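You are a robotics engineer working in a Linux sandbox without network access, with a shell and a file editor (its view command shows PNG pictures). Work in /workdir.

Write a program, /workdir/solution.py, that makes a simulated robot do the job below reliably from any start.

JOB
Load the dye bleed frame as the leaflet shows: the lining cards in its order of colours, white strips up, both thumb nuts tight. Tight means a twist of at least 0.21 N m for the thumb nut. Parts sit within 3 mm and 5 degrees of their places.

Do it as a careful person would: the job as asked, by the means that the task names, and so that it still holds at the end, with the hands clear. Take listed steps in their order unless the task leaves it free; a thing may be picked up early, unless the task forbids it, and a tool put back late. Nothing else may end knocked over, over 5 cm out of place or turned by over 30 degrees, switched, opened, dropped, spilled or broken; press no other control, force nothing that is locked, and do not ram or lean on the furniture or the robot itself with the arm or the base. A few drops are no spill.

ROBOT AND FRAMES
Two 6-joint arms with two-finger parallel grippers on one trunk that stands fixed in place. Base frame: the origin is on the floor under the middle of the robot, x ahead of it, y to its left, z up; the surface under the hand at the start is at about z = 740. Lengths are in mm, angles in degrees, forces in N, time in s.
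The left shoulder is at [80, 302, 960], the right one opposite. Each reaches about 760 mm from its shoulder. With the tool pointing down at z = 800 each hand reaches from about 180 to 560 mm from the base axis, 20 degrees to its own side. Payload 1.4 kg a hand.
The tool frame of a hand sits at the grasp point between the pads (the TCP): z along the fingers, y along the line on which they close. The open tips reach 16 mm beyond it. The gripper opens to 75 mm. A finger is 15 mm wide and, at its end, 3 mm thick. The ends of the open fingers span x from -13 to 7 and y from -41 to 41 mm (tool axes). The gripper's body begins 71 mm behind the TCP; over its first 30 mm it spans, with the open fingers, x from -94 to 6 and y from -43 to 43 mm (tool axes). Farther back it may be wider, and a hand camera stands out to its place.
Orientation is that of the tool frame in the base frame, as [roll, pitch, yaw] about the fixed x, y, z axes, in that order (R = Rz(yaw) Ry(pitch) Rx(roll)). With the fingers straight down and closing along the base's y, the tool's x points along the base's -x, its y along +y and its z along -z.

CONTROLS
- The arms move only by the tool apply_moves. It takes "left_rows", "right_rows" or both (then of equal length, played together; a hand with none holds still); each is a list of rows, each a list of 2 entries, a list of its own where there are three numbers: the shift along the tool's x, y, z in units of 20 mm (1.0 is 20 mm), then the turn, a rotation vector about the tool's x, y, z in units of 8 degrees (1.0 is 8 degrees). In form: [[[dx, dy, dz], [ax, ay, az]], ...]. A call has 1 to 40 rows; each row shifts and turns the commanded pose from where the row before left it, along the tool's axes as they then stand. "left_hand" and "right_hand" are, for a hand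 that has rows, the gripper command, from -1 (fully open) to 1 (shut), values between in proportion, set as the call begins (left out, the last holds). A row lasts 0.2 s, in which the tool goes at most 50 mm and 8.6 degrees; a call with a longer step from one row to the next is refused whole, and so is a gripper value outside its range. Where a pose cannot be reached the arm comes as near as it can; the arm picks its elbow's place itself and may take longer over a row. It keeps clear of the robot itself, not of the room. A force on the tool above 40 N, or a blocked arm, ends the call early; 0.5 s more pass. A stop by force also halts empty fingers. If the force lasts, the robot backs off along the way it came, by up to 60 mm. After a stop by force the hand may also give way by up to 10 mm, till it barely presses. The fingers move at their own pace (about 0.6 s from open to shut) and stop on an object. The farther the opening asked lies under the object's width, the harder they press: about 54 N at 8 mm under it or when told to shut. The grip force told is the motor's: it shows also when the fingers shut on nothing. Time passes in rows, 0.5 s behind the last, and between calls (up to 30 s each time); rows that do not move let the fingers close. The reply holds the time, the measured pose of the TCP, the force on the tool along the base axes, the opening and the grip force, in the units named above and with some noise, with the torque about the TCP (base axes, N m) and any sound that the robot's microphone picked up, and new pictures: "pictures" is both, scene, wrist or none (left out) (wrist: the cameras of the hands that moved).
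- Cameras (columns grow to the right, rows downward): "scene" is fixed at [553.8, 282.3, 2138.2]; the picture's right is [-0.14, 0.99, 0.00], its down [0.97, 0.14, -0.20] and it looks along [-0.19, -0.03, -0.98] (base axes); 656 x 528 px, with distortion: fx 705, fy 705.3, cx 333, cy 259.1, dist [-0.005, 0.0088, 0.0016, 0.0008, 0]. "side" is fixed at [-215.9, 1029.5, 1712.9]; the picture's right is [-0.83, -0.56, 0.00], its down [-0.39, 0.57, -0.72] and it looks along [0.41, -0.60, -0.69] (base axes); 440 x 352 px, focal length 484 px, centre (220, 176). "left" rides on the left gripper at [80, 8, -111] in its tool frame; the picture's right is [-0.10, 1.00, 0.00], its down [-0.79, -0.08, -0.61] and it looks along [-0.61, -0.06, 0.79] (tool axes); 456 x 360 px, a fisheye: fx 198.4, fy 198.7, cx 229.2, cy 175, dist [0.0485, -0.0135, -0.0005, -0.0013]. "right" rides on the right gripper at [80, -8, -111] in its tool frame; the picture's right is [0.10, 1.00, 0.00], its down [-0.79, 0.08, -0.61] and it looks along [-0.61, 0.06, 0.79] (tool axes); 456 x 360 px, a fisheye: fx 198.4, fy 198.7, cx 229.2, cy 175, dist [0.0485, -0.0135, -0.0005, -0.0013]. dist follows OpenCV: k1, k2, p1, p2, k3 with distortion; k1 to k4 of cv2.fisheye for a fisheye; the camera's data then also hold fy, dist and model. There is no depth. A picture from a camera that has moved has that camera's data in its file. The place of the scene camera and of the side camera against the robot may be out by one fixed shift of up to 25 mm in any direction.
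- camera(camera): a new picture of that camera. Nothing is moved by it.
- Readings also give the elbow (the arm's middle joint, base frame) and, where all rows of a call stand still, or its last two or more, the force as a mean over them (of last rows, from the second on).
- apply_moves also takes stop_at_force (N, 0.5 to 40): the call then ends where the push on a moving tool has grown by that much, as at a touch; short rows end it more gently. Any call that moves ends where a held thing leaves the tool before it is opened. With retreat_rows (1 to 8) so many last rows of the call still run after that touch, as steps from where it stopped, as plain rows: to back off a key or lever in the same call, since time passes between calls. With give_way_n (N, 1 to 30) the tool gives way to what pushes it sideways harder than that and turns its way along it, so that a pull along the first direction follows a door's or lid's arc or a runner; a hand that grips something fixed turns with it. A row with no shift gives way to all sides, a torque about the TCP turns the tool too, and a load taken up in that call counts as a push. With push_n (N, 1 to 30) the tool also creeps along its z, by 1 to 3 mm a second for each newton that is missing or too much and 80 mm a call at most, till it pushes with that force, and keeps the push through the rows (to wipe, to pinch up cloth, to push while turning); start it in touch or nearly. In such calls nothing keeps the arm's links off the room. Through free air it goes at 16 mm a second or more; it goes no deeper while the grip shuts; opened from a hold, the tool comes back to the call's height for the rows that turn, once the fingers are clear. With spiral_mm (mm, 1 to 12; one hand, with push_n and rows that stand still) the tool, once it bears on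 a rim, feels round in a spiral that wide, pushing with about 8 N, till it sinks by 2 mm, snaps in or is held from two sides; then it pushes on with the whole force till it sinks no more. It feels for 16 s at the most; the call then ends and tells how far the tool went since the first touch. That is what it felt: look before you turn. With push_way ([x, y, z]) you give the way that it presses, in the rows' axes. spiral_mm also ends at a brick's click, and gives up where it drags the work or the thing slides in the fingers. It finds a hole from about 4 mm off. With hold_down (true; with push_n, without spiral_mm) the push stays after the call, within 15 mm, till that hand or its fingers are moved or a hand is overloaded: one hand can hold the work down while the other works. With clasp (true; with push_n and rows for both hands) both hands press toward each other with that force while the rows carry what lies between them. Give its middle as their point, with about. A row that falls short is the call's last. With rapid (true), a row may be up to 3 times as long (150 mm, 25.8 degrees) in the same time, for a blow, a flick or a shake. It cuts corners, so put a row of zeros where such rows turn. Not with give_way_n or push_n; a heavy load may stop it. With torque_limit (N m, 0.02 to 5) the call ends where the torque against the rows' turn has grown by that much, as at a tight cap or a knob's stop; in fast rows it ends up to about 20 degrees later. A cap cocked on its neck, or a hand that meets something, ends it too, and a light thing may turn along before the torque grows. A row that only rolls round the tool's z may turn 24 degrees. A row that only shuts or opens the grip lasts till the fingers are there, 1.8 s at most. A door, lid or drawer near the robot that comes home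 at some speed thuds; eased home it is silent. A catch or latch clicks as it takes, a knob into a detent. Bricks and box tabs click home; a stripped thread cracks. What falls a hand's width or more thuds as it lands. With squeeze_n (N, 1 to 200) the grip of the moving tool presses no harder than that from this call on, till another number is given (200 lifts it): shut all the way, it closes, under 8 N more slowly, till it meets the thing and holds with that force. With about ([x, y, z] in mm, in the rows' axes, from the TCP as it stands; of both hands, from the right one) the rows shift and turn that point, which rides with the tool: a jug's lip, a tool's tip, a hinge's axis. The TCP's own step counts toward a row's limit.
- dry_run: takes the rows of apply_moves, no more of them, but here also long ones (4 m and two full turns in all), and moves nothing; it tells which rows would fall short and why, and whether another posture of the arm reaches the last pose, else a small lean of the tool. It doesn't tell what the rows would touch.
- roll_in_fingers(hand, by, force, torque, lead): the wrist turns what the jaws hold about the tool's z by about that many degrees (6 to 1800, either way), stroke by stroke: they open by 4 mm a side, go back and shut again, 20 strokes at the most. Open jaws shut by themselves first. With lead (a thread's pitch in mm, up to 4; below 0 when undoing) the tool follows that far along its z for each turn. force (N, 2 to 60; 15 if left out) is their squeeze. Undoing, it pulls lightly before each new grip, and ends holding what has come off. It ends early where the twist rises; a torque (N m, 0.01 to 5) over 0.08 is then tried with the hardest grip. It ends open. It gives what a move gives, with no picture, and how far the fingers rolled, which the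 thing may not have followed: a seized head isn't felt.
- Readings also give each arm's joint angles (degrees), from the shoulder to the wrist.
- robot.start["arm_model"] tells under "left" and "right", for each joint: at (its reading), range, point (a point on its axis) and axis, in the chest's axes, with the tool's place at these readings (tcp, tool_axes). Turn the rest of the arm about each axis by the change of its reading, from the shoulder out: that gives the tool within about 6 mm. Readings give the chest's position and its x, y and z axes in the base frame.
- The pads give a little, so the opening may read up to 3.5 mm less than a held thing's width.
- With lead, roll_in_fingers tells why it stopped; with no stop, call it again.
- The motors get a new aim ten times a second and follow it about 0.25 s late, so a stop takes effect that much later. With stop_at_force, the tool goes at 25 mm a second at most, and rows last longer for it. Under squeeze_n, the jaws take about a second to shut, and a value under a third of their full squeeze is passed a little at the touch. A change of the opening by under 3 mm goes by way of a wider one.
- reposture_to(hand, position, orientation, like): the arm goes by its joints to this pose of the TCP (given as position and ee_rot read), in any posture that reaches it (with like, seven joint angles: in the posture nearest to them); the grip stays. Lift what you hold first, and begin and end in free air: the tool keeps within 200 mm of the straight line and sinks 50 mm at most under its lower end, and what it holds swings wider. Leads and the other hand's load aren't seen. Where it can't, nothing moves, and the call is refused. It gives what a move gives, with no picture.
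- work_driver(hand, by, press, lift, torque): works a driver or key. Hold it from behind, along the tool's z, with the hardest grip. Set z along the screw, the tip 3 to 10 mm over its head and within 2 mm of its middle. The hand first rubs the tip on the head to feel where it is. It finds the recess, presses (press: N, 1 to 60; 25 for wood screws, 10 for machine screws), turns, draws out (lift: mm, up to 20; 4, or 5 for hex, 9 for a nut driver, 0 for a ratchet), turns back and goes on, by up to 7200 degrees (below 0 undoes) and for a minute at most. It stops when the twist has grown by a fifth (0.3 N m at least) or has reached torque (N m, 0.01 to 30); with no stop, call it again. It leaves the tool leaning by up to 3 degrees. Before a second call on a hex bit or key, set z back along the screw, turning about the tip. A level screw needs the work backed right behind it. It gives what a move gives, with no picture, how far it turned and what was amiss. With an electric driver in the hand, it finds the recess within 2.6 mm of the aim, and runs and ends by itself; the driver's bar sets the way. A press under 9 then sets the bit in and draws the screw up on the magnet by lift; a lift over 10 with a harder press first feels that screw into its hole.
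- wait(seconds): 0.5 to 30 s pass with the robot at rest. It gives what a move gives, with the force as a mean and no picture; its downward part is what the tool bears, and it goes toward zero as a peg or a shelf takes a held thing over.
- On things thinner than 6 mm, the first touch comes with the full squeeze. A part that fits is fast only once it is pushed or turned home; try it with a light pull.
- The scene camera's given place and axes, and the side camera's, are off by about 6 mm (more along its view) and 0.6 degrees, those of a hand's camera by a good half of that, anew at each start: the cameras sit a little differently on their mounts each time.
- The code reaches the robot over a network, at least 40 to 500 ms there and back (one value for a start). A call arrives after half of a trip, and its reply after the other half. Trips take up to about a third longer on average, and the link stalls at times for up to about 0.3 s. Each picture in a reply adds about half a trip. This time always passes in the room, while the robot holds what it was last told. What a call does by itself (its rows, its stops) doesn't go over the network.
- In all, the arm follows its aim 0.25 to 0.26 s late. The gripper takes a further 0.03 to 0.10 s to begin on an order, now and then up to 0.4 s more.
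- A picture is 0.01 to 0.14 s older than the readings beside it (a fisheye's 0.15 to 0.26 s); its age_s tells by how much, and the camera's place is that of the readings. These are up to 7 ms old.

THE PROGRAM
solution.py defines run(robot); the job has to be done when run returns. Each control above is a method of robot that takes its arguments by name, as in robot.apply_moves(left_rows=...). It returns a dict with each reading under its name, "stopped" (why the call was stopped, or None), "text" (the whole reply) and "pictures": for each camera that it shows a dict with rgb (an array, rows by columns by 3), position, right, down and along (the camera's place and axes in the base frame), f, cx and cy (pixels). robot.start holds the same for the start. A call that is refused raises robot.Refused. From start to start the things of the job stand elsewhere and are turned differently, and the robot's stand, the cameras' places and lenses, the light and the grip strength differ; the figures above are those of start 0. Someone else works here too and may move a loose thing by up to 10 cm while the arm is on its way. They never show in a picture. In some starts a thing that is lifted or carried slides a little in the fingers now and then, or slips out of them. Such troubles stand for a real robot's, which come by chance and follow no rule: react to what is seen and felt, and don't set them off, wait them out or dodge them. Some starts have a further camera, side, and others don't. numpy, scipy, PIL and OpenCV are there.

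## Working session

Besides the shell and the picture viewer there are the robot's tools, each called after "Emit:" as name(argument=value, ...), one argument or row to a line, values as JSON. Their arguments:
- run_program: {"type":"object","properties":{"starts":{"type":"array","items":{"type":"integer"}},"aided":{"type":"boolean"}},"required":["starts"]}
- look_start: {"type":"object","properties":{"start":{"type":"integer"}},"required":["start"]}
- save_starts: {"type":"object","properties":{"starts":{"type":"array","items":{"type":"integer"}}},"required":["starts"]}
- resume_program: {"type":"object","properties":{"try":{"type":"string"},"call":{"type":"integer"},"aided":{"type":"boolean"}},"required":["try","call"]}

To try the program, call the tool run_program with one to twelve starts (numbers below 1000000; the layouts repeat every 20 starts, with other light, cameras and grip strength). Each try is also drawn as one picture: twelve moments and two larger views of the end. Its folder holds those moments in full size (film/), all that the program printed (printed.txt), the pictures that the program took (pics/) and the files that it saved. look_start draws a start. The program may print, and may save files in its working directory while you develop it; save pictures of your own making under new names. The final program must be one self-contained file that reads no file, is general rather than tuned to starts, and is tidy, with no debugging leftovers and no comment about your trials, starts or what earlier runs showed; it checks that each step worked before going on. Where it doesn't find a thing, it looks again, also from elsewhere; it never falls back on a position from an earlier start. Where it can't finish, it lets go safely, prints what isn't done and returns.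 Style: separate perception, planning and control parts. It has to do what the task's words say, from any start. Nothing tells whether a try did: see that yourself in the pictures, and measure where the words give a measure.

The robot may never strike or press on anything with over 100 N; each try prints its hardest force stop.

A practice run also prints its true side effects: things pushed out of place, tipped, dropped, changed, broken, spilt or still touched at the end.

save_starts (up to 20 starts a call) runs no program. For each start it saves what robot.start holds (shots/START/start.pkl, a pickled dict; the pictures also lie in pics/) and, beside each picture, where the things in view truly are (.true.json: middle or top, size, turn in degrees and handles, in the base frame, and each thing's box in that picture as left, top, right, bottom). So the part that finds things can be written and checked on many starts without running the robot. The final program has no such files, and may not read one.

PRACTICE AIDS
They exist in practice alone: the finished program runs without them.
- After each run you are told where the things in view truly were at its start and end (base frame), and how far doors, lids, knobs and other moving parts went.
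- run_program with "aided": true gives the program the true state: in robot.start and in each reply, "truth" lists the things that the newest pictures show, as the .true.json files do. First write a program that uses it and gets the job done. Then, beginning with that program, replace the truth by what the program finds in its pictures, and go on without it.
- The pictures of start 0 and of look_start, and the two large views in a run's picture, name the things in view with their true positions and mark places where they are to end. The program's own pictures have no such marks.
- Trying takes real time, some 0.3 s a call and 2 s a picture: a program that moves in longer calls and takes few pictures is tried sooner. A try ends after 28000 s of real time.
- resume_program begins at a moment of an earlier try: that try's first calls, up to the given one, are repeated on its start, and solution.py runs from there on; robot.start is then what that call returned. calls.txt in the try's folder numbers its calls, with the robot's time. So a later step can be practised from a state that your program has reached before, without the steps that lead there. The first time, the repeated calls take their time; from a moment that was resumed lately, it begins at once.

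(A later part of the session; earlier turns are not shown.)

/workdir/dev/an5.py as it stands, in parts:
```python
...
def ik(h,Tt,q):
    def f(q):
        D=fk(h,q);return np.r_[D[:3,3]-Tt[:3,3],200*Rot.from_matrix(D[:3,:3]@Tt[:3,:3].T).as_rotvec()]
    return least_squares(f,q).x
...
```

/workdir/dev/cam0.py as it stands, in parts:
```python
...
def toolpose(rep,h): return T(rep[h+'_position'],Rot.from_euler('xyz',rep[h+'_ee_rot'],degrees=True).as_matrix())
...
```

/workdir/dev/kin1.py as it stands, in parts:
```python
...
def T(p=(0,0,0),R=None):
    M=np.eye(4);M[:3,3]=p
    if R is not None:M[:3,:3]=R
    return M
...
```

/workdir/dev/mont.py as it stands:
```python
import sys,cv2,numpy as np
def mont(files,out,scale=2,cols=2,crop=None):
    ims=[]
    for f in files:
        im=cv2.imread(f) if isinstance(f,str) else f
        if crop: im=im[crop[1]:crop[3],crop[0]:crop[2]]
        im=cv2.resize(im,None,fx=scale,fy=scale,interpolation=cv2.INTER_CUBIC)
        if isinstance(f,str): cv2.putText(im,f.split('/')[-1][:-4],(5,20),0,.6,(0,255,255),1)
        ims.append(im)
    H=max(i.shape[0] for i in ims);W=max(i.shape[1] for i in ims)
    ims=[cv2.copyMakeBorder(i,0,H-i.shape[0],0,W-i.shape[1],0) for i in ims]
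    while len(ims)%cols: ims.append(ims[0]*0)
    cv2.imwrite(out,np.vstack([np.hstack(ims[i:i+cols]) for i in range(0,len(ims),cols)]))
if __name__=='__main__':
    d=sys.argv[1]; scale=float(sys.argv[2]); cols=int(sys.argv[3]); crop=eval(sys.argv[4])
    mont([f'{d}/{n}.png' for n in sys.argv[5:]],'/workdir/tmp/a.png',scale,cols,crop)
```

```bash
cd /workdir; cut -c1-700 runs/007_start0/out.txt; grep -E '^(grip|pull|side)' runs/007_start0/printed.txt | cut -c1-170; cat > dev/an7.py <<'E'
from an5 import *
L=pickle.load(open('/workdir/runs/007_start0/log.pkl','rb'));h='left';A=[]
for e in L:
    if e['h']!=h or 'cmd' not in e: continue
    r=e['rep'];q=ik(h,toolpose(r,h),np.delete(r[h+'_joint angles'],2));qc=ik(h,T(*e['cmd']),q)
    A.append((e['tag'].split()[0],q,qc,np.array(r[h+'_position'])-e['cmd'][0],np.delete(r[h+'_joint angles'],2)))
q0=A[0][2]
for j in range(3):
    S=[a for a in A if a[0]=='single%d'%j]
    print('cmd',np.array([a[2][j]-q0[j] for a in S]));print('got',np.array([a[1][j]-q0[j] for a in S]));print('others sd',np.diff([a[1] for a in S],axis=0).std(0))
for st in('fast','slow','hold'):
    I=[i for i,a in enumerate(A) if a[0]==st]
    for j in range(6):
        want=np.array([A[i][2][j]-A[i-1][1][j] for i in I]);got=np.array([A[i][1][j]-A[i-1][1][j] for i in I])
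        best=min((np.std(got-(np.maximum(want-u,0)+np.minimum(want-l,0))),u,l) for u in np.arange(-.3,1,.02) for l in np.arange(-1.3,.2,.02))
        print(st,j,'sd %.2f up %.2f low %.2f'%best)
for a in A:
    if a[0].startswith('down'): print(a[0],a[3],a[2]-a[1])
E
cd dev; python3 an7.py
```

```text
{'stopped': None, 'text': 'every row is in reach', 'every row is in reach': '', 'truth': [{'name': 'frame base', 'centre': [488.0, 318.0, 783.0], 'size': [130.0, 96.0, 86.0], 'yaw': -13.0, 'tilt': 0, 'foot_top_z': [740.0, 826.0]}, {'name': 'red lining card', 'centre': [415.0, -114.0, 753.0], 'size': [75.0, 57.0, 3.0], 'yaw': -87.0, 'tilt': 0, 'foot_top_z': [752.0, 755.0]}, {'name': 'acrylic plate', 'centre': [337.0, 470.0, 755.0], 'size': [76.0, 58.0, 6.0], 'yaw': -69.0, 'tilt': 0, 'foot_top_z': [752.0, 758.0]}, {'name': 'green lining card', 'centre': [309.0, -9.0, 753.0], 'size': [75.0, 57.0, 3.0], 'yaw': -87.0, 'tilt': 0, 'foot_top_z': [752.0, 755.0]}, {'name': 'acrylic plate', 'centre': [
every row is in reach
left hand would fall short: row 1 (row 1: the arm can't take that pose from this posture; short by 270.0 mm and 0.0 degrees; no clear posture reaches the last pose from here)
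grip 1.7s t 300.7 left p [450.4 328.  809.7] err [4.3  0.33 9.7 ] [-0.06 -0.7   0.03] F [0.4, 0.0, 3.5] M [-0.39, 0.09, -0.02] w 7.8 53.8 q [-4.2, 30.9, 0.0, 104.8, 29.2,
pull 1.0s t 302.3 left p [450.2 328.2 809.8] err [ 8.97 -0.6   9.8 ] [-0.27 -1.17 -0.1 ] F [2.8, 1.5, 3.4] M [-0.41, 0.21, -0.06] w 7.8 53.6 q [-4.3, 30.5, 0.0, 105.5, 28
pull 1.0s t 303.9 left p [450.  328.7 809.8] err [13.64 -1.22  9.8 ] [-0.47 -2.46 -0.07] F [3.8, 1.3, 3.7] M [-0.37, 0.21, -0.03] w 7.8 53.9 q [-4.5, 29.5, 0.0, 107.2, 26
pull 1.1s t 305.5 left p [449.8 329.2 809.9] err [18.31 -1.85  9.9 ] [-0.72 -3.12 -0.1 ] F [3.9, 1.1, 1.6] M [-0.35, 0.21, -0.05] w 7.8 54.2 q [-4.7, 29.0, 0.0, 108.0, 25
pull 1.0s t 307.1 left p [449.5 329.5 810. ] err [22.89 -2.67 10.  ] [-0.98 -4.19 -0.3 ] F [5.2, -0.1, -0.5] M [-0.3, 0.15, -0.03] w 7.8 54.0 q [-4.9, 28.3, 0.0, 109.4, 2
pull 1.0s t 308.7 left p [449.2 329.9 810.2] err [27.46 -3.4  10.2 ] [-1.12 -5.18 -0.37] F [5.9, -0.2, 0.9] M [-0.23, 0.11, 0.04] w 7.7 53.8 q [-5.1, 27.5, 0.0, 110.7, 22
pull 1.0s t 310.3 left p [448.4 329.9 810.3] err [31.53 -4.52 10.3 ] [-1.33 -6.06 -0.57] F [6.5, 0.4, -0.7] M [-0.27, 0.1, -0.03] w 7.7 54.1 q [-5.3, 26.9, 0.0, 112.0, 21
pull 0.9s t 311.9 left p [447.9 329.9 810.2] err [35.9  -5.65 10.2 ] [-1.25 -6.9  -0.57] F [6.8, -1.0, 0.0] M [-0.32, 0.12, -0.02] w 7.8 53.7 q [-5.3, 26.3, 0.0, 113.1, 1
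pull 0.9s t 313.5 left p [447.4 330.1 810.2] err [40.27 -6.57 10.2 ] [-1.5  -7.87 -0.87] F [8.1, -0.8, -1.5] M [-0.27, 0.09, 0.0] w 7.8 53.7 q [-5.5, 25.5, 0.0, 114.5, 18
side 1.2s t 315.6 left p [446.  327.1 810.3] err [38.87  0.43 10.3 ] [-1.5  -7.97 -0.47] F [8.5, 1.5, 0.4] M [-0.47, 0.0, -0.05] w 7.8 54.1 q [-5.0, 25.1, 0.0, 115.1, 17.
side 1.5s t 317.6 left p [445.6 325.3 810.7] err [38.47  8.63 10.7 ] [-0.1  -7.89  0.18] F [6.6, 2.9, -0.2] M [-0.5, -0.05, -0.08] w 7.8 54.1 q [-4.1, 25.0, 0.0, 115.2, 1
side 1.1s t 319.6 left p [444.9 321.8 811.7] err [37.77 15.13 11.7 ] [ 1.42 -7.72  0.85] F [7.0, 3.5, -2.4] M [-0.48, -0.03, -0.07] w 7.8 54.0 q [-2.8, 24.7, 0.0, 115.4, 
side 1.2s t 321.6 left p [443.1 317.3 812.8] err [35.97 20.63 12.8 ] [ 2.57 -7.46  1.49] F [6.1, 6.2, -0.6] M [-0.36, -0.11, -0.02] w 7.7 53.8 q [-1.5, 24.3, 0.0, 115.6, 
cmd [ 0.15  0.3   0.45  0.6   0.75  0.9   1.05  1.2   1.35  1.5   1.65  1.8   1.95  2.1   1.8   1.5   1.2   0.9   0.6   0.3   0.   -0.3  -0.6  -0.9 ]
got [ 0.02  0.14  0.1   0.13  0.3   0.57  0.68  0.82  1.06  1.19  1.35  1.46  1.58  1.87  1.8   1.56  1.36  1.06  0.67  0.43  0.04 -0.24 -0.63 -0.91]
others sd [0.23 0.04 0.06 0.07 0.07 0.07]
cmd [ 0.15  0.3   0.45  0.6   0.75  0.9   1.05  1.2   1.35  1.5   1.65  1.8   1.95  2.1   1.8   1.5   1.2   0.9   0.6   0.3  -0.   -0.3  -0.6  -0.9 ]
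got [-0.5  -0.51 -0.49 -0.02 -0.01 -0.01  0.38  0.47  0.8   0.82  0.71  0.75  1.25  1.25  1.31  1.23  1.24  1.21  1.2   1.16  0.61  0.37  0.36  0.  ]
others sd [0.04 0.23 0.08 0.13 0.04 0.07]
cmd [ 0.15  0.3   0.45  0.6   0.75  0.9   1.05  1.2   1.35  1.5   1.65  1.8   1.95  2.1   1.8   1.5   1.2   0.9   0.6   0.3   0.   -0.3  -0.6  -0.9 ]
got [0.18 0.54 0.71 0.71 1.08 1.21 1.12 1.26 1.66 1.69 1.91 1.91 1.94 2.37 2.39 2.35 2.09 1.71 1.52 1.38 0.99 0.9  0.43 0.29]
others sd [0.07 0.06 0.25 0.11 0.04 0.06]
fast 0 sd 0.10 up 0.30 low -0.08
fast 1 sd 0.14 up 0.86 low -0.78
fast 2 sd 0.20 up 0.10 low -1.18
fast 3 sd 0.17 up 0.50 low -0.08
fast 4 sd 0.13 up 0.42 low -0.06
fast 5 sd 0.10 up 0.50 low -0.06
slow 0 sd 0.09 up 0.22 low -0.14
slow 1 sd 0.08 up 0.84 low -0.50
slow 2 sd 0.17 up -0.24 low -1.08
slow 3 sd 0.16 up 0.42 low -0.22
slow 4 sd 0.12 up 0.08 low -0.46
slow 5 sd 0.12 up 0.46 low -0.10
hold 0 sd 0.10 up 0.16 low -0.30
hold 1 sd 0.09 up 0.86 low -0.62
hold 2 sd 0.20 up -0.28 low -1.08
hold 3 sd 0.17 up 0.58 low -0.04
hold 4 sd 0.12 up 0.08 low -0.40
hold 5 sd 0.12 up 0.08 low -0.34
down1 [-2.   0.2 -0.1] [-0.09  0.15 -0.2  -0.26 -0.28  0.06]
down1 [0.  0.1 4.3] [-0.13  0.6   0.05 -0.25 -0.37  0.02]
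down1 [0.7 0.1 7.4] [-0.12  0.86  0.37 -0.59 -0.34  0.05]
down1 [1.2 0.2 7.7] [-0.11  0.81  0.51 -0.69 -0.33  0.07]
down1 [0.9 0.5 8.1] [-0.08  1.02  0.28 -0.57 -0.36  0.11]
down1 [2.3 0.4 8.7] [-0.09  0.81  0.74 -0.83 -0.36  0.1 ]
down1 [-0.7  0.6  2.1] [-0.07 -0.04  0.6  -0.9  -0.36  0.08]
down1 [0.9 0.3 6.7] [-0.11  0.36  1.   -1.17 -0.35  0.11]
down1 [0.9 0.8 9.4] [-0.05  0.83  0.89 -1.22 -0.37  0.11]
down1 [ 1.4  0.9 10. ] [-0.05  0.9   0.93 -1.22 -0.41  0.12]
down1 [ 2.1  0.7 10.7] [-0.05  0.96  1.   -1.22 -0.35  0.14]
down1 [ 3.6  1.2 11.2] [ 0.02  0.75  1.45 -1.46 -0.32  0.21]
down3 [0.2 1.  4.5] [-0.01 -0.1   1.24 -1.47 -0.31  0.23]
down3 [0.9 1.2 7.1] [ 0.02  0.39  1.05 -1.23 -0.31  0.23]
down3 [ 2.6  1.3 12.4] [ 0.03  0.85  1.55 -1.65 -0.32  0.22]
down3 [ 3.6  0.9 11.7] [-0.04  0.55  1.85 -1.79 -0.37  0.23]
down3 [ 2.9  1.2 11. ] [ 0.04  0.74  1.41 -1.51 -0.28  0.21]
down3 [ 3.2  1.3 12. ] [ 0.04  0.89  1.42 -1.57 -0.32  0.22]
down3 [2.  1.4 6.6] [ 0.05 -0.19  1.84 -1.75 -0.3   0.23]
down3 [ 4.1  1.2 10.8] [ 0.    0.26  2.04 -1.68 -0.36  0.27]
down3 [ 2.8  1.1 11.2] [ 0.03  0.66  1.56 -1.56 -0.25  0.29]
down3 [ 3.   1.3 11.4] [ 0.04  0.76  1.44 -1.46 -0.32  0.22]
down3 [ 2.4  1.6 10.5] [ 0.08  0.89  1.05 -1.19 -0.3   0.26]
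down3 [ 4.2  0.9 11.6] [-0.01  0.66  1.68 -1.59 -0.3   0.27]
down8 [2.9 0.7 6. ] [-0.05 -0.33  1.89 -1.57 -0.33  0.23]
down8 [1.8 1.1 8. ] [-0.01  0.14  1.65 -1.7  -0.35  0.28]
down8 [ 1.8  1.  11. ] [ 0.    0.67  1.53 -1.77 -0.29  0.24]
down8 [ 2.3  1.4 12.6] [ 0.05  0.99  1.39 -1.64 -0.31  0.23]
down8 [ 2.7  1.7 12. ] [ 0.08  0.75  1.66 -1.88 -0.33  0.24]
down8 [ 3.5  2.3 12.4] [ 0.15  0.76  1.74 -1.87 -0.34  0.31]
down8 [2.2 1.7 3.8] [ 0.08 -0.76  2.1  -1.87 -0.31  0.3 ]
down8 [1.7 1.8 5.3] [ 0.11 -0.34  1.8  -1.77 -0.28  0.34]
down8 [2.4 1.7 8.4] [ 0.09  0.2   1.66 -1.63 -0.29  0.3 ]
down8 [ 1.7  1.  10.8] [-0.03  0.71  1.43 -1.74 -0.36  0.3 ]
down8 [ 1.8  1.6 12.1] [ 0.06  1.02  1.25 -1.65 -0.34  0.32]
down8 [ 2.6  0.6 12.7] [-0.08  0.97  1.49 -1.84 -0.35  0.28]
```

```bash
cd /workdir/dev; cat > an8.py <<'E'
from an5 import *
L=pickle.load(open('/workdir/runs/007_start0/log.pkl','rb'));h='left'
s0=pickle.load(open('/workdir/shots/0/start.pkl','rb'))
E=[e for e in L if e['h']==h and 'cmd' in e]
Q=[ik(h,toolpose(e['rep'],h),np.delete(e['rep'][h+'_joint angles'],2)) for e in E]
for rp,rr in((1e-6,1e-6),(.1,1e-6),(.1,.1),(.1,.01)):
    mine=toolpose(s0,h);true=mine.copy();A=[]
    for e,q in zip(E,Q):
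        tag=e['tag'].split()[0];step,rstep=dict(slow=(2,.4),down1=(1,7),down3=(3,7),down8=(8,7),pull=(3,7),side=(3,7)).get(tag,(30,7))
        p,R=e['cmd'];p0,R0=mine[:3,3],mine[:3,:3];rv=Rot.from_matrix(R0.T@R).as_rotvec()
        n=int(max(1,np.ceil(np.linalg.norm(p-p0)/step),np.ceil(np.degrees(np.linalg.norm(rv))/rstep)));Rc=R0
        for i in range(n):
            d=Rc.T@(p-p0)/n;a=np.degrees(rv)/n;Rc=Rc@Rot.from_rotvec(rv/n).as_matrix()
            true=true@T(np.round(d/rp)*rp,Rot.from_rotvec(np.radians(np.round(a/rr)*rr)).as_matrix())
        mine=T(p,R);A.append((tag,q,ik(h,true,q),true))
    I=[i for i,a in enumerate(A) if a[0][:4] in('fast','slow','hold','down','sing')];print(rp,rr)
    for j in range(6):
        want=np.array([A[i][2][j]-A[i-1][1][j] for i in I]);got=np.array([A[i][1][j]-A[i-1][1][j] for i in I])
        best=min((np.std(got-(np.maximum(want-u,0)+np.minimum(want-l,0))),u,l) for u in np.arange(-.3,1,.02) for l in np.arange(-1.3,.2,.02))
        print(j,'sd %.2f up %.2f low %.2f'%best,end=' | ')
    print()
    if (rp,rr)==(.1,.1): pickle.dump(A,open('/workdir/tmp/A.pkl','wb'))
E
python3 an8.py
```

```text
1e-06 1e-06
0 sd 0.10 up 0.32 low -0.14 | 1 sd 0.11 up 0.84 low -0.74 | 2 sd 0.33 up 0.98 low -0.96 | 3 sd 0.25 up 0.36 low -1.30 | 4 sd 0.12 up 0.24 low -0.34 | 5 sd 0.11 up 0.38 low -0.12 | 
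0.1 1e-06
0 sd 0.09 up 0.18 low -0.24 | 1 sd 0.11 up 0.68 low -0.90 | 2 sd 0.19 up 0.36 low -0.60 | 3 sd 0.15 up 0.24 low -0.34 | 4 sd 0.11 up 0.20 low -0.38 | 5 sd 0.10 up 0.24 low -0.26 | 
0.1 0.1
0 sd 0.16 up 0.34 low -0.80 | 1 sd 0.49 up 0.80 low -1.30 | 2 sd 1.15 up 0.98 low -1.30 | 3 sd 1.25 up 0.04 low -1.30 | 4 sd 0.35 up 0.80 low -1.30 | 5 sd 0.20 up 0.30 low -1.30 | 
0.1 0.01
0 sd 0.09 up 0.22 low -0.20 | 1 sd 0.11 up 0.66 low -0.90 | 2 sd 0.19 up 0.40 low -0.58 | 3 sd 0.15 up 0.22 low -0.36 | 4 sd 0.10 up 0.24 low -0.24 | 5 sd 0.10 up 0.24 low -0.26 | 
```

```bash
cd /workdir/dev; sed -i 's/if (rp,rr)==(.1,.1)/if (rp,rr)==(.1,.01)/; s/for rp,rr in(.*:$/for rp,rr in((.1,.01),):/' an8.py; python3 an8.py; python3 - <<'E'
import pickle,numpy as np,cv2
np.set_printoptions(precision=2,suppress=True,linewidth=200)
A=pickle.load(open('/workdir/tmp/A.pkl','rb'))
U=np.array([.21,.66,.4,.22,.24,.25]);Lw=np.array([-.21,-.9,-.58,-.36,-.24,-.26])
I=[i for i,a in enumerate(A) if a[0][:4] in('fast','slow','hold','down','sing')]
want=np.array([A[i][2]-A[i-1][1] for i in I]);got=np.array([A[i][1]-A[i-1][1] for i in I]);q=np.array([A[i][1] for i in I])
res=got-(np.maximum(want-U,0)+np.minimum(want-Lw,0));print(np.corrcoef(res.T))
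im=np.full((6*170,1500,3),255,np.uint8)
for j in range(6):
    m=np.median(q[:,j])
    for k in range(len(I)):
        col=(0,0,255) if want[k,j]>U[j] else (255,0,0) if want[k,j]<Lw[j] else (0,160,0)
        cv2.circle(im,(int(500+(q[k,j]-m)*150),int(j*170+85-res[k,j]*130)),2,col,-1)
        cv2.circle(im,(int(1250+want[k,j]*130),int(j*170+85-got[k,j]*80)),2,col,-1)
    cv2.line(im,(0,j*170+85),(1500,j*170+85),(0,0,0))
cv2.imwrite('/workdir/tmp/a.png',im)
E
```

```text
0.1 0.01
0 sd 0.09 up 0.22 low -0.20 | 1 sd 0.11 up 0.66 low -0.90 | 2 sd 0.19 up 0.40 low -0.58 | 3 sd 0.15 up 0.22 low -0.36 | 4 sd 0.10 up 0.24 low -0.24 | 5 sd 0.10 up 0.24 low -0.26 | 
[[ 1.    0.01 -0.05  0.06  0.37  0.39]
 [ 0.01  1.   -0.47  0.37  0.01  0.11]
 [-0.05 -0.47  1.   -0.59 -0.09 -0.08]
 [ 0.06  0.37 -0.59  1.    0.07  0.23]
 [ 0.37  0.01 -0.09  0.07  1.    0.34]
 [ 0.39  0.11 -0.08  0.23  0.34  1.  ]]
```

View /workdir/tmp/a.png

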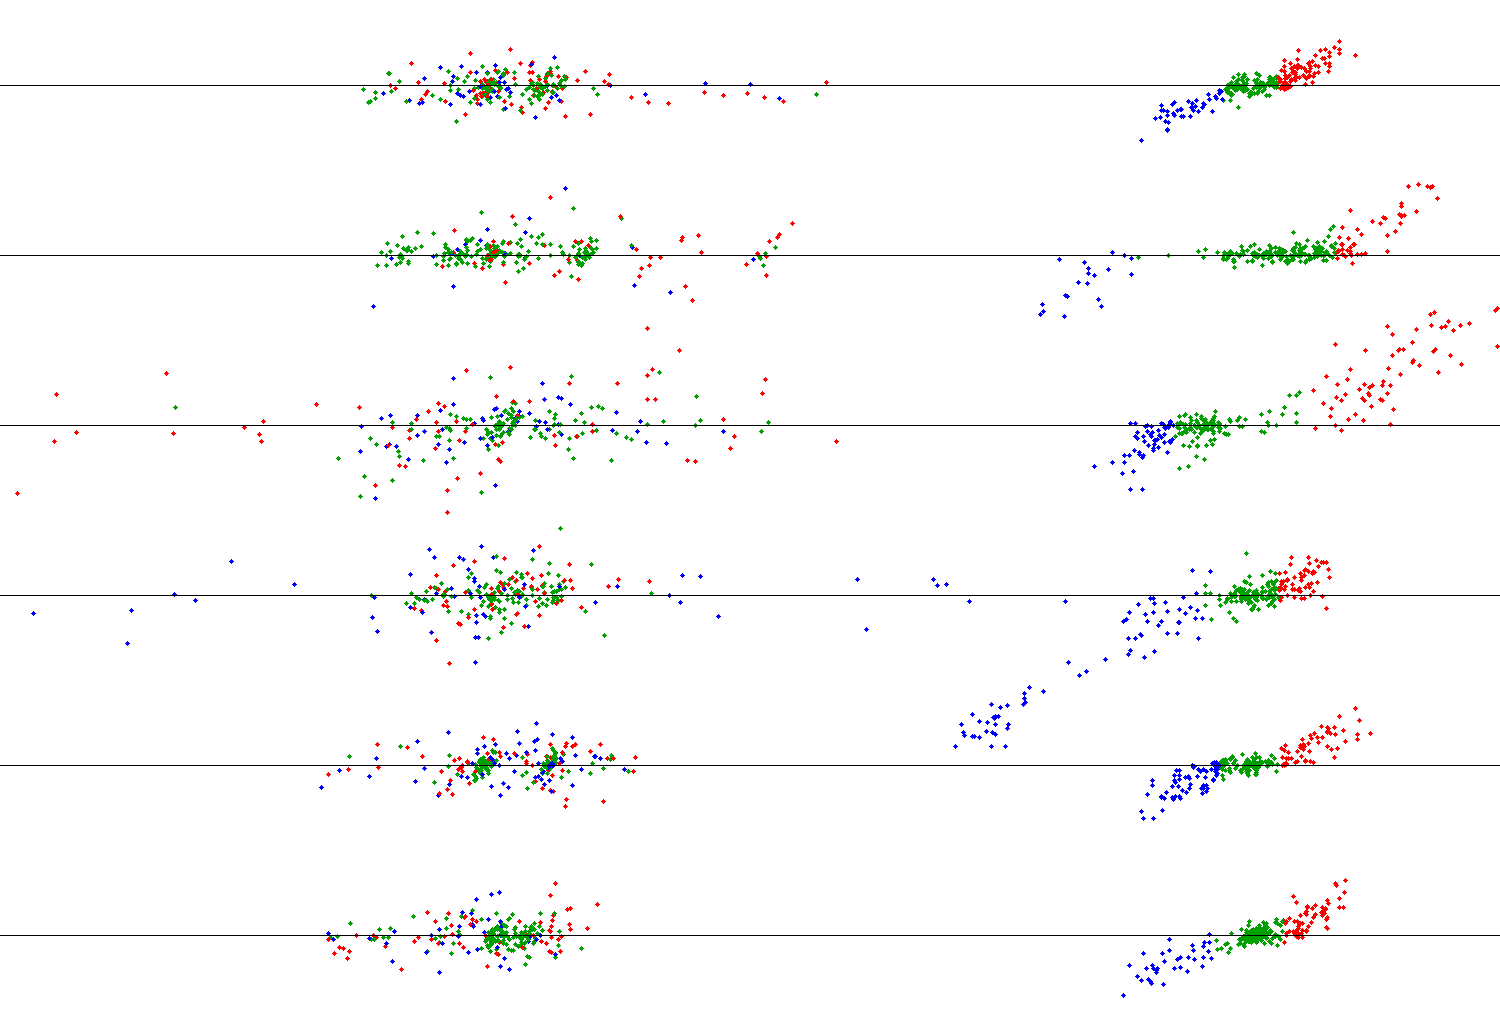

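```bash
mkdir -p /workdir/src; cd /workdir/src
cat > 10_geometry.py <<'E'
import itertools

import cv2
import numpy as np
from scipy.optimize import least_squares
from scipy.spatial.transform import Rotation

# ======================================================================================
# Geometry. A pose is a 4 x 4 matrix; lengths are in mm and angles in degrees.
# ======================================================================================

BENCH = 740.0
UP = np.array([0.0, 0.0, 1.0])
inv = np.linalg.inv
norm = np.linalg.norm


def shift(x=0.0, y=0.0, z=0.0):
    pose = np.eye(4)
    pose[:3, 3] = x, y, z
    return pose


def turn(x=0.0, y=0.0, z=0.0):
    """The turn by a rotation vector."""
    pose = np.eye(4)
    pose[:3, :3] = cv2.Rodrigues(np.radians([x, y, z]))[0]
    return pose


def motion(step):
    """The pose for six numbers: a shift and a rotation vector."""
    return shift(*step[:3]) @ turn(*step[3:])


def as_step(pose):
    return np.r_[pose[:3, 3], Rotation.from_matrix(pose[:3, :3]).as_rotvec(degrees=True)]


def lying(x, y, yaw=0.0, height=0.0):
    """The pose of a level thing at some height over the bench."""
    return shift(x, y, BENCH + height) @ turn(z=yaw)


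def apply(pose, points):
    return np.asarray(points, float) @ pose[:3, :3].T + pose[:3, 3]


def yaw_of(pose):
    return np.degrees(np.arctan2(pose[1, 0], pose[0, 0]))


def tilt_of(pose):
    return np.degrees(np.arccos(np.clip(pose[2, 2], -1, 1)))


def height_of(pose):
    return pose[2, 3] - BENCH


def levelled(pose, height=None):
    return lying(pose[0, 3], pose[1, 3], yaw_of(pose), height_of(pose) if height is None else height)


def wrap(angle, period=360.0):
    return (angle + period / 2) % period - period / 2


def unit(vector):
    return vector / (norm(vector, axis=-1, keepdims=True) + 1e-12)


def pointing(yaw=0.0, lean=0.0, side=0.0):
    """Fingers down, then leant about their closing line, away from the hand's camera."""
    return turn(z=yaw) @ turn(y=-lean) @ turn(x=side) @ np.diag([-1.0, 1.0, -1.0, 1.0])


E
cat > 20_arm_model.py <<'E'
# ======================================================================================
# The robot's build. The right arm is the mirror image of the left one.
# ======================================================================================

MIRROR = np.diag([1.0, -1.0, 1.0, 1.0])
JOINT_LOW = np.array([-148.0, -88.0, 2.0, -88.0, 2.0, -118.0])
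JOINT_HIGH = np.array([173.0, 118.0, 175.0, 88.0, 178.0, 118.0])
SHOULDER = np.array([60.0, 300.0, 960.0])
SHOULDER_OFFSET, UPPER_ARM, FOREARM, FOREARM_BEND, WRIST_LINK = 20.0, 264.0, 252.24, 13.76, 74.0
WRIST_IN_TOOL = np.array([-44.0, 0.0, -166.3])
HAND_AXES = turn(y=90)
FULL_OPENING = 75.0

# A finger's outline as its camera sees it: x, distance outside the pad, z (tool axes).
FINGER_OUTLINE = np.array([[8.86, 19.85, -49.0], [8.49, 6.32, -15.58], [7.48, 2.15, 12.81],
                           [6.67, -0.46, 12.98], [-4.8, -0.39, 13.37], [-21.52, -0.28, -7.0],
                           [-42.71, 1.36, -30.0]])
FINGER_ROOT = np.array([[-70.0, 2.0, -50.0], [-40.0, 0.0, -75.0], [9.0, 25.0, -75.0]])


def mirrored(side, pose):
    return pose if side == "left" else MIRROR @ pose @ MIRROR


def camera_mount(side):
    """The hand camera's nominal pose in the tool frame."""
    mount = shift(80.5, 7.9, -111.5) @ turn(-28.44, -31.39, 91.77)
    return mount if side == "left" else MIRROR @ mount @ np.diag([-1.0, 1.0, 1.0, 1.0])


def forward(side, joints):
    """The tool's pose for six joint angles."""
    pan, lift, elbow, pitch, swing, roll = joints
    pose = (shift(*SHOULDER) @ turn(z=-pan) @ shift(x=SHOULDER_OFFSET) @ turn(y=lift)
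            @ shift(z=UPPER_ARM) @ turn(y=elbow - FOREARM_BEND) @ shift(z=FOREARM)
            @ turn(y=pitch + FOREARM_BEND - 90) @ shift(x=WRIST_LINK) @ turn(z=swing - 90)
            @ turn(x=-roll) @ HAND_AXES @ shift(*-WRIST_IN_TOOL))
    return mirrored(side, pose)


def inverse(side, pose):
    """The joint angles for a tool pose; beyond reach, those of the stretched arm."""
    pose = mirrored(side, pose)
    wrist = apply(pose, WRIST_IN_TOOL) - SHOULDER
    azimuth = np.degrees(np.arctan2(wrist[1], wrist[0]))
    in_plane = turn(z=-azimuth) @ pose
    along = in_plane[:3, 2]
    swing = np.degrees(np.arcsin(np.clip(along[1], -1, 1)))
    dip = np.arctan2(-along[2], along[0])
    rest = turn(z=-swing) @ turn(y=-np.degrees(dip)) @ in_plane @ HAND_AXES.T
    roll = -np.degrees(np.arctan2(rest[2, 1], rest[1, 1]))
    out = np.hypot(wrist[0], wrist[1]) - SHOULDER_OFFSET - WRIST_LINK * np.cos(dip)
    up = wrist[2] + WRIST_LINK * np.sin(dip)
    bend = np.arccos(np.clip((out ** 2 + up ** 2 - UPPER_ARM ** 2 - FOREARM ** 2)
                             / (2 * UPPER_ARM * FOREARM), -1, 1))
    lift = np.degrees(np.arctan2(out, up)
                      - np.arctan2(FOREARM * np.sin(bend), UPPER_ARM + FOREARM * np.cos(bend)))
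    elbow = np.degrees(bend) + FOREARM_BEND
    return np.array([-azimuth, lift, elbow, np.degrees(dip) - lift - elbow + 90, swing + 90, roll])


def joint_margin(joints):
    """How far the arm is from its joints' stops and from being stretched out (degrees)."""
    stretch = (joints[2] - FOREARM_BEND - 14.0) / 2
    return min(stretch, np.min(joints - JOINT_LOW), np.min(JOINT_HIGH - joints))


def joint_effects(side, joints, point):
    """Shift of a point that rides with the tool, and the tool's turn, per degree of each joint."""
    pose = forward(side, joints)
    columns = []
    for step in 0.01 * np.eye(6):
        change = forward(side, joints + step) @ inv(pose)
        columns.append(np.r_[apply(change, point) - point, as_step(change)[3:]] / 0.01)
    return np.array(columns).T


E
cat > /workdir/dev/t1.py <<'E'
import pickle,time
exec(open('/workdir/src/10_geometry.py').read()+open('/workdir/src/20_arm_model.py').read())
np.set_printoptions(precision=2,suppress=True,linewidth=200)
w=0
for i in range(40):
    s=pickle.load(open(f'/workdir/shots/{i}/start.pkl','rb'))
    for h in('left','right'):
        P=shift(*s[h+'_position']);P[:3,:3]=Rotation.from_euler('xyz',s[h+'_ee_rot'],degrees=True).as_matrix()
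        q=inverse(h,P);w=np.maximum(w,abs(q-np.delete(s[h+'_joint angles'],2)))
        assert abs(forward(h,q)-P).max()<1e-6
    if i%4==0:print(s['chest position'],s['left_position'],s['right_position'],s['pictures']['left']['position'],s['pictures']['left']['right'],s['pictures']['left'].keys())
print(w);t=time.time();[inverse(h,P) for _ in range(1000)];print(time.time()-t);t=time.time();[forward(h,q) for _ in range(1000)];print(time.time()-t)
print(s['pictures']['scene'].keys())
E
python3 /workdir/dev/t1.py
```

```text
[-0.1, 0.1, 959.9] [304.6, 337.0, 981.8] [273.4, 19.5, 982.7] [ 224.5  343.9 1093. ] [0.11 0.99 0.01] dict_keys(['position', 'right', 'down', 'along', 'f', 'cx', 'cy', 'fy', 'dist', 'model', 'age_s', 'rgb'])
[-0.1, 0.1, 960.0] [290.4, 268.6, 981.0] [306.5, -378.4, 981.3] [ 208.6  277.  1092.8] [0.1  0.99 0.  ] dict_keys(['position', 'right', 'down', 'along', 'f', 'cx', 'cy', 'fy', 'dist', 'model', 'age_s', 'rgb'])
[-0.2, 0.0, 960.1] [288.2, 271.2, 981.1] [272.0, -11.5, 983.6] [ 205.9  278.4 1092.4] [0.1  0.99 0.01] dict_keys(['position', 'right', 'down', 'along', 'f', 'cx', 'cy', 'fy', 'dist', 'model', 'age_s', 'rgb'])
[0.1, -0.2, 960.0] [320.5, 370.1, 1006.4] [271.8, 21.1, 983.4] [ 240.8  378.9 1118. ] [0.11 0.99 0.01] dict_keys(['position', 'right', 'down', 'along', 'f', 'cx', 'cy', 'fy', 'dist', 'model', 'age_s', 'rgb'])
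[0.3, -0.1, 959.8] [324.2, 354.4, 1006.9] [271.0, -37.4, 982.3] [ 244.5  363.7 1118.8] [0.11 0.99 0.  ] dict_keys(['position', 'right', 'down', 'along', 'f', 'cx', 'cy', 'fy', 'dist', 'model', 'age_s', 'rgb'])
[-0.0, -0.3, 960.2] [250.1, 345.6, 1015.0] [273.0, 19.6, 983.3] [ 168.8  353.5 1126.6] [ 0.11  0.99 -0.01] dict_keys(['position', 'right', 'down', 'along', 'f', 'cx', 'cy', 'fy', 'dist', 'model', 'age_s', 'rgb'])
[0.0, 0.0, 960.0] [254.9, 301.8, 980.4] [306.4, -378.5, 981.4] [ 174.7  307.9 1092.3] [0.1  0.99 0.01] dict_keys(['position', 'right', 'down', 'along', 'f', 'cx', 'cy', 'fy', 'dist', 'model', 'age_s', 'rgb'])
[-0.1, -0.1, 960.1] [291.1, 265.0, 981.2] [272.1, -1.7, 983.9] [ 211.1  274.9 1092.7] [ 0.1   0.99 -0.01] dict_keys(['position', 'right', 'down', 'along', 'f', 'cx', 'cy', 'fy', 'dist', 'model', 'age_s', 'rgb'])
[-0.1, 0.1, 960.2] [298.2, 295.1, 981.4] [273.9, 32.6, 982.9] [ 217.7  300.9 1092.7] [0.1  0.99 0.01] dict_keys(['position', 'right', 'down', 'along', 'f', 'cx', 'cy', 'fy', 'dist', 'model', 'age_s', 'rgb'])
[0.0, 0.0, 960.0] [308.5, 332.4, 1002.4] [272.2, 5.2, 982.8] [ 229.4  339.9 1114.2] [0.11 0.99 0.01] dict_keys(['position', 'right', 'down', 'along', 'f', 'cx', 'cy', 'fy', 'dist', 'model', 'age_s', 'rgb'])
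[0.13 0.13 0.2  0.12 0.1  0.11]
0.0638728141784668
0.08400774002075195
dict_keys(['position', 'right', 'down', 'along', 'f', 'cx', 'cy', 'fy', 'dist', 'model', 'age_s', 'rgb'])
```

```bash
cd /workdir/src
cat > 30_solids.py <<'E'
# ======================================================================================
# Solids, of which the things of the kit are modelled. An outline is a list of rows
# (point, direction, tone); seen from the eye, the solid lies to the left of the direction,
# and the tone tells whether it is lighter (1) or darker (-1) than what is beside it.
# ======================================================================================

EDGE_SPACING = 2.0


def line(start, end, tone, trim=1.5):
    length = norm(end - start)
    along = np.linspace(trim, length - trim, max(2, int(length / EDGE_SPACING)))[:, None]
    direction = (end - start) / length
    return np.hstack([start + along * direction, np.tile(np.r_[direction, tone], (len(along), 1))])


def circle(x, y, z, radius, tone):
    angle = np.linspace(0, 2 * np.pi, max(18, int(2 * np.pi * radius / EDGE_SPACING)), endpoint=False)
    cos, sin, one = np.cos(angle), np.sin(angle), np.ones_like(angle)
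    return np.column_stack([x + radius * cos, y + radius * sin, z * one, -sin, cos, 0 * one, tone * one])


def reversed_outline(outline):
    return outline * [1, 1, 1, -1, -1, -1, 1]


NO_OUTLINE = np.zeros((0, 7))


class Block:
    """A box. Of its edges, "top" traces the upper rim, "all" also the silhouette below it."""

    def __init__(self, length, width, bottom, top, x=0.0, y=0.0, traced="top", tone=0):
        self.low = np.array([x - length / 2, y - width / 2, bottom])
        self.high = np.array([x + length / 2, y + width / 2, top])
        self.traced, self.tone = traced, tone
        self.planes = np.vstack([np.c_[np.eye(3), self.high], np.c_[-np.eye(3), -self.low]])

    def outline(self, eye):
        if not self.traced:
            return NO_OUTLINE
        (x0, y0, z0), (x1, y1, z1) = self.low, self.high
        rim = np.array([[x1, y0, z1], [x1, y1, z1], [x0, y1, z1], [x0, y0, z1]])
        facing = [eye[0] > x1, eye[1] > y1, eye[0] < x0, eye[1] < y0]
        drop = (z1 - z0) * UP
        edges = []
        for start, end, side_shows in zip(rim, np.roll(rim, -1, axis=0), facing):
            edges.append(line(start, end, 0 if side_shows else self.tone))
            if side_shows and self.traced == "all":
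                edges.append(line(start - drop, end - drop, self.tone))
        return np.vstack(edges)


class Rod:
    """An upright cylinder. Its "sides" and its rims at "top" and "bottom" can be traced."""

    def __init__(self, radius, bottom, top, x=0.0, y=0.0, traced=("sides",), tone=0, chamfer=0.0):
        self.radius, self.bottom, self.top = radius, bottom, top
        self.centre = np.array([x, y])
        self.traced, self.tone, self.chamfer = traced, tone, chamfer
        angle = np.radians(np.arange(0, 360, 30))
        normals = np.c_[np.cos(angle), np.sin(angle)]
        self.planes = np.vstack([np.c_[normals, 0 * angle, normals @ self.centre + radius * np.cos(np.pi / 12)],
                                 [0, 0, 1, top - chamfer], [0, 0, -1, -bottom - chamfer]])

    def outline(self, eye):
        edges = [NO_OUTLINE]
        to_eye = eye[:2] - self.centre
        distance = max(norm(to_eye), self.radius + 1e-3)
        low, high = self.bottom + self.chamfer, self.top - self.chamfer
        if "sides" in self.traced:
            inward = self.radius / distance
            across = np.array([-to_eye[1], to_eye[0]]) * np.sqrt(1 - inward ** 2)
            for sign, start, end in ((1, low, high), (-1, high, low)):
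                foot = self.centre + (to_eye * inward + sign * across) * inward
                edges.append(line(np.r_[foot, start], np.r_[foot, end], self.tone))
        for name, z in (("top", high), ("bottom", low)):
            if name in self.traced:
                rim = circle(*self.centre, z, self.radius, self.tone)
                near = (rim[:, :2] - self.centre) @ to_eye > self.radius ** 2
                if name == "top":
                    rim[near, 6] = 0
                    edges.append(rim[~near] if self.chamfer else rim)
                else:
                    edges.append(rim[near])
        return np.vstack(edges)


class Mark:
    """A circle on a face: the mouth of a hole or the rim of a bush."""

    planes = None

    def __init__(self, radius, z, x=0.0, y=0.0, tone=-1):
        self.rim = circle(x, y, z, radius, tone)

    def outline(self, eye):
        return self.rim


def hides(solid, eye, points, margin):
    """Which points the solid, grown by the margin, hides from the eye (all in its frame)."""
    if solid.planes is None:
        return np.zeros(len(points), bool)
    normals, limits = solid.planes[:, :3], solid.planes[:, 3] + margin
    rate = (points - eye) @ normals.T
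    crossing = (limits - normals @ eye) / np.where(np.abs(rate) < 1e-9, 1e-9, rate)
    enter = np.where(rate <= -1e-9, crossing, 0.0).max(axis=1)
    leave = np.where(rate > -1e-9, crossing, 1.0).min(axis=1)
    return enter < np.minimum(leave, 1.0)


def gap_to(solid, points):
    """A lower bound of the distance from each point to the solid; negative inside it."""
    if solid.planes is None:
        return np.full(len(points), np.inf)
    return (points @ solid.planes[:, :3].T - solid.planes[:, 3]).max(axis=1)


E
cat > 40_edges.py <<'E'
# ======================================================================================
# Perception: pictures, and the fitting of outlines to their edges.
# ======================================================================================

EDGE_NOISE = 0.45
FAINTEST_EDGE = 0.03


class View:
    """A picture with its camera's pose. `blind` marks the pixels that show the hand."""

    def __init__(self, picture, pose, blind=None):
        self.picture, self.pose = picture, pose
        self.rgb = picture["rgb"]
        self.light = cv2.GaussianBlur((self.rgb.astype(np.float32) / 255) ** 2.2, (0, 0), 0.6)
        self.blind = np.zeros(self.rgb.shape[:2], bool) if blind is None else blind

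    def project(self, points):
        return project(self.picture, apply(inv(self.pose), points))

    def shows(self, pixels):
        rows, columns = self.blind.shape
        u, v = np.moveaxis(np.round(pixels).astype(int), -1, 0)
        inside = (u >= 3) & (u < columns - 3) & (v >= 3) & (v < rows - 3)
        return inside & ~self.blind[np.clip(v, 0, rows - 1), np.clip(u, 0, columns - 1)]

    def contrast(self, pixels, normals, offsets, tones):
        """The change of light across edges, sampled along their normals at the given offsets."""
        across = np.r_[offsets - 0.5, offsets + 0.5]
        values = sample(self.light, pixels[:, None] + across[None, :, None] * normals[:, None])
        inner, outer = np.split(values, 2, axis=1)
        size = norm(inner - outer, axis=2)
        right_way = (inner - outer).sum(axis=2) * tones[:, None] >= 0
        return size * right_way, np.sqrt((inner + outer).mean(axis=2).clip(0) + 0.04)

    def edges(self, pixels, normals, tones, radius):
        """Where edges lie along each normal, and how strong they are (0 where there is none)."""
        offsets = np.arange(-radius - 0.5, radius + 0.51, 0.25)
        size, level = self.contrast(pixels, normals, offsets, tones)
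        before, here, after = size[:, :-4], size[:, 2:-2], size[:, 4:]
        peak = (here >= size[:, 1:-3]) & (here > size[:, 3:-1]) & (before > 0) & (after > 0)
        refined = 0.25 * (after - before) / np.maximum(2 * here - before - after, 1e-6)
        strength = here / level[:, 2:-2]
        return offsets[2:-2] + refined.clip(-0.3, 0.3), strength * (peak & (strength > FAINTEST_EDGE))


def project(picture, points):
    """Pixels of points that are given in the camera's axes."""
    x, y, z = np.moveaxis(points, -1, 0)
    k = picture.get("dist") or [0.0] * 5
    if picture.get("model") == "fisheye":
        radius = np.hypot(x, y) + 1e-9
        angle = np.arctan2(radius, z)
        scale = angle * np.polyval([k[3], k[2], k[1], k[0], 1.0], angle ** 2) / radius
        x, y = x * scale, y * scale
    else:
        x, y = x / np.maximum(z, 1.0), y / np.maximum(z, 1.0)
        square = np.minimum(x * x + y * y, 2.0)
        scale = np.polyval([k[4], k[1], k[0], 1.0], square)
        x, y = (x * scale + 2 * k[2] * x * y + k[3] * (square + 2 * x * x),
                y * scale + k[2] * (square + 2 * y * y) + 2 * k[3] * x * y)
    return np.stack([picture["f"] * x + picture["cx"], picture.get("fy", picture["f"]) * y + picture["cy"]], -1)


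def sample(image, pixels, interpolation=cv2.INTER_CUBIC):
    return cv2.remap(image, pixels.astype(np.float32), None, interpolation, borderMode=cv2.BORDER_REPLICATE)


def hand_mask(picture, mount, opening):
    """The pixels of a hand camera's picture that show the hand itself, or nothing."""
    mask = np.zeros(picture["rgb"].shape[:2], np.uint8)
    finger = np.vstack([FINGER_OUTLINE, FINGER_ROOT]) + [0, opening / 2, 0]
    for sign in (1, -1):
        corners = project(picture, apply(inv(mount), finger * [1, sign, 1]))
        cv2.fillPoly(mask, [np.round(corners).astype(np.int32)], 1)
    mask[int(project(picture, apply(inv(mount), [0, 0, -52]))[1]):] = 1
    rows, columns = np.indices(mask.shape)
    mask[np.hypot(columns - picture["cx"], rows - picture["cy"]) > 1.1 * picture["f"]] = 1
    return cv2.dilate(mask, np.ones((7, 7), np.uint8)) > 0


def visible_outline(view, solids, pose, others=()):
    """The outline of the solids without what they, other (solids, pose) pairs or the hand hide."""
    eye = apply(inv(pose), view.pose[:3, 3])
    outline = np.vstack([solid.outline(eye) for solid in solids])
    outline = outline[view.shows(view.project(apply(pose, outline[:, :3])))]
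    for group, place, margin in [(solids, pose, -0.3)] + [(*other, 1.2) for other in others]:
        into = inv(place) @ pose
        points, viewer = apply(into, outline[:, :3]), apply(into, eye)
        hidden = np.zeros(len(outline), bool)
        for solid in group:
            hidden |= hides(solid, viewer, points, margin)
        outline = outline[~hidden]
    return outline


def in_picture(view, outline, pose):
    """Pixels of an outline, and the normals that point out of the solid."""
    pixels = view.project(apply(pose, outline[:, :3]))
    along = unit(view.project(apply(pose, outline[:, :3] + 0.1 * outline[:, 3:6])) - pixels)
    return pixels, np.c_[-along[:, 1], along[:, 0]]


def search(view, solids, pose, ranges, others=()):
    """The pose, among all combinations of six ranges of steps, whose outline meets most edges."""
    outline = visible_outline(view, solids, pose, others)
    if len(outline) < 6:
        return pose
    outline = outline[::1 + len(outline) // 150]
    _, normals = in_picture(view, outline, pose)
    smooth = cv2.GaussianBlur(np.sqrt(view.light), (0, 0), 0.9)
    slopes = [cv2.Sobel(smooth, cv2.CV_32F, *order, scale=1 / 8) for order in ((1, 0), (0, 1))]
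    shifts = np.array(list(itertools.product(*ranges[:3])), float)
    best_score, best = -np.inf, pose
    for turns in itertools.product(*ranges[3:]):
        pixels = view.project(apply(pose, apply(turn(*turns), outline[:, :3])[None] + shifts[:, None]))
        du, dv = (sample(slope, pixels, cv2.INTER_LINEAR) for slope in slopes)
        across = du * normals[:, :1] + dv * normals[:, 1:]
        along = du * normals[:, 1:] - dv * normals[:, :1]
        size = norm(across, axis=2) * (across.sum(axis=2) * outline[:, 6] <= 0)
        size = (size - norm(along, axis=2)).clip(0)
        scores = (size / (size + 0.04) * view.shows(pixels)).mean(axis=1)
        if scores.max() > best_score:
            best_score, best = scores.max(), pose @ shift(*shifts[scores.argmax()]) @ turn(*turns)
    return best


class Fit:
    """A fitted pose, the share of the outline that has an edge, and the edges' information."""

    def __init__(self, pose, support=0.0, count=0, information=None):
        self.pose, self.support, self.count, self.information = pose, support, count, information


def fit(view, solids, pose, spread, others=(), expected=None, radii=(3.0, 2.0, 1.25, 1.25)):
    """Moves the outline onto the picture's edges; `spread` ties its six freedoms to `expected`."""
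    expected = pose if expected is None else expected
    stiffness = np.diag(1 / np.square(np.asarray(spread, float)))
    for radius in radii:
        outline = visible_outline(view, solids, pose, others)
        if len(outline) < 6:
            return Fit(pose)
        pixels, normals = in_picture(view, outline, pose)
        effects = np.column_stack([
            ((view.project(apply(pose @ motion(step), outline[:, :3])) - pixels) * normals).sum(axis=1) / 0.01
            for step in 0.01 * np.eye(6)])
        offsets, strengths = view.edges(pixels, normals, outline[:, 6], radius)
        strayed, change, rows = as_step(inv(expected) @ pose), np.zeros(6), np.arange(len(outline))
        for scale in radius * np.array([0.7, 0.5, 0.35, 0.35]):
            misses = offsets - (effects @ change)[:, None]
            chosen = (np.sqrt(strengths) * np.exp(-(misses / radius) ** 2)).argmax(axis=1)
            miss, strength = misses[rows, chosen], strengths[rows, chosen]
            weights = strength / (strength + 0.04) / (1 + (miss / scale) ** 2) ** 2 / EDGE_NOISE ** 2
            information = effects.T @ (weights[:, None] * effects)
            change = np.linalg.solve(information + stiffness,
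                                     effects.T @ (weights * offsets[rows, chosen]) - stiffness @ strayed)
        pose = pose @ motion(change)
    met = (strength > 0) & (np.abs(miss) < 0.7)
    return Fit(pose, met.mean(), met.sum(), information)


class Fingers:
    """The outline of both fingers at some opening."""

    planes = None

    def __init__(self, opening):
        corners = FINGER_OUTLINE + [0, opening / 2, 0]
        one = np.vstack([line(start, end, -1, trim=0.8) for start, end in zip(corners[1:], corners[:-1])])
        self.edges = np.vstack([one, reversed_outline(one * [1, -1, 1, 1, -1, 1, 1])])

    def outline(self, eye):
        return self.edges


def measure_mount(picture, side, opening):
    """The hand camera's true pose in the tool frame, from where it sees the fingers."""
    view, fingers = View(picture, np.eye(4)), [Fingers(opening)]
    nominal = inv(camera_mount(side))
    steps = np.arange(-9.0, 9.1, 1.0)
    start = search(view, fingers, nominal, [steps, steps, [-5, 0, 5], [0], [0], [0]])
    found = fit(view, fingers, start, [4, 4, 4, 0.3, 0.3, 0.3], expected=nominal, radii=(5, 4, 3, 2, 1.25, 1.25))
    return inv(found.pose), found.support


E
cat > /workdir/dev/lib.py <<'E'
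import pickle,time,glob,json,sys
for f in sorted(glob.glob('/workdir/src/[1-7]*.py')): exec(compile(open(f).read(),f,'exec'))
np.set_printoptions(precision=2,suppress=True,linewidth=200)
sys.path.insert(0,'/workdir/dev')
from mont import mont
def rpose(s,h):
    P=shift(*s[h+'_position']);P[:3,:3]=Rotation.from_euler('xyz',s[h+'_ee_rot'],degrees=True).as_matrix();return P
def start(i): return pickle.load(open(f'/workdir/shots/{i}/start.pkl','rb'))
def draw(view,items,s=3,others=(),im=None,box=None):
    if im is None: im=cv2.resize(view.rgb[:,:,::-1],None,fx=s,fy=s,interpolation=cv2.INTER_CUBIC)
    allp=[]
    for solids,pose in items:
        o=visible_outline(view,solids,pose,[x for x in list(items)+list(others) if x[1] is not pose])
        for (u,v),t in zip(view.project(apply(pose,o[:,:3])),o[:,6]):
            allp.append((u,v));cv2.circle(im,(int(round(((u+.5)*s-.5)*4)),int(round(((v+.5)*s-.5)*4))),3,{0:(0,0,255),1:(255,0,255),-1:(0,255,0)}[int(t)],-1,cv2.LINE_AA,2)
    if box is not None and allp:
        c=((np.min(allp,0)+np.max(allp,0))/2*s).astype(int);im=cv2.getRectSubPix(im,(box[0],box[1]),(float(c[0]),float(c[1])))
    return im
E
cat > /workdir/dev/t2.py <<'E'
from lib import *
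print([(k,p.get('model'),p.get('dist')) for k,p in start(0)['pictures'].items()])
A=[];t=time.time()
for i in range(40):
    s=start(i)
    for h in('left','right'):
        X,sup=measure_mount(s['pictures'][h],h,75);A.append(np.r_[as_step(inv(camera_mount(h))@X),sup])
A=np.array(A);print(time.time()-t,A[::2].mean(0),A[1::2].mean(0),A.std(0),np.sort(A[:,6])[:10]);print(A[[0,1,20,21,4,5]])
E
cd /workdir/dev; python3 t2.py
```

```text
[('scene', 'radial', array([-0.01,  0.01,  0.  ,  0.  ,  0.  ])), ('right', 'fisheye', array([ 0.05, -0.01, -0.  , -0.  ])), ('left', 'fisheye', array([ 0.05, -0.01, -0.  , -0.  ])), ('side', None, None)]Traceback (most recent call last):
  File "/workdir/dev/t2.py", line 7, in <module>
    X,sup=measure_mount(s['pictures'][h],h,75);A.append(np.r_[as_step(inv(camera_mount(h))@X),sup])
          ~~~~~~~~~~~~~^^^^^^^^^^^^^^^^^^^^^^^
  File "/workdir/src/40_edges.py", line 181, in measure_mount
    start = search(view, fingers, nominal, [steps, steps, [-5, 0, 5], [0], [0], [0]])
  File "/workdir/src/40_edges.py", line 106, in search
    outline = visible_outline(view, solids, pose, others)
  File "/workdir/src/40_edges.py", line 86, in visible_outline
    outline = outline[view.shows(view.project(apply(pose, outline[:, :3])))]
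                                 ~~~~~~~~~~~~^^^^^^^^^^^^^^^^^^^^^^^^^^^^^
  File "/workdir/src/40_edges.py", line 19, in project
    return project(self.picture, apply(inv(self.pose), points))
  File "/workdir/src/40_edges.py", line 50, in project
    k = picture.get("dist") or [0.0] * 5
        ^^^^^^^^^^^^^^^^^^^^^^^^^^^^^^^^
ValueError: The truth value of an array with more than one element is ambiguous. Use a.any() or a.all()
```

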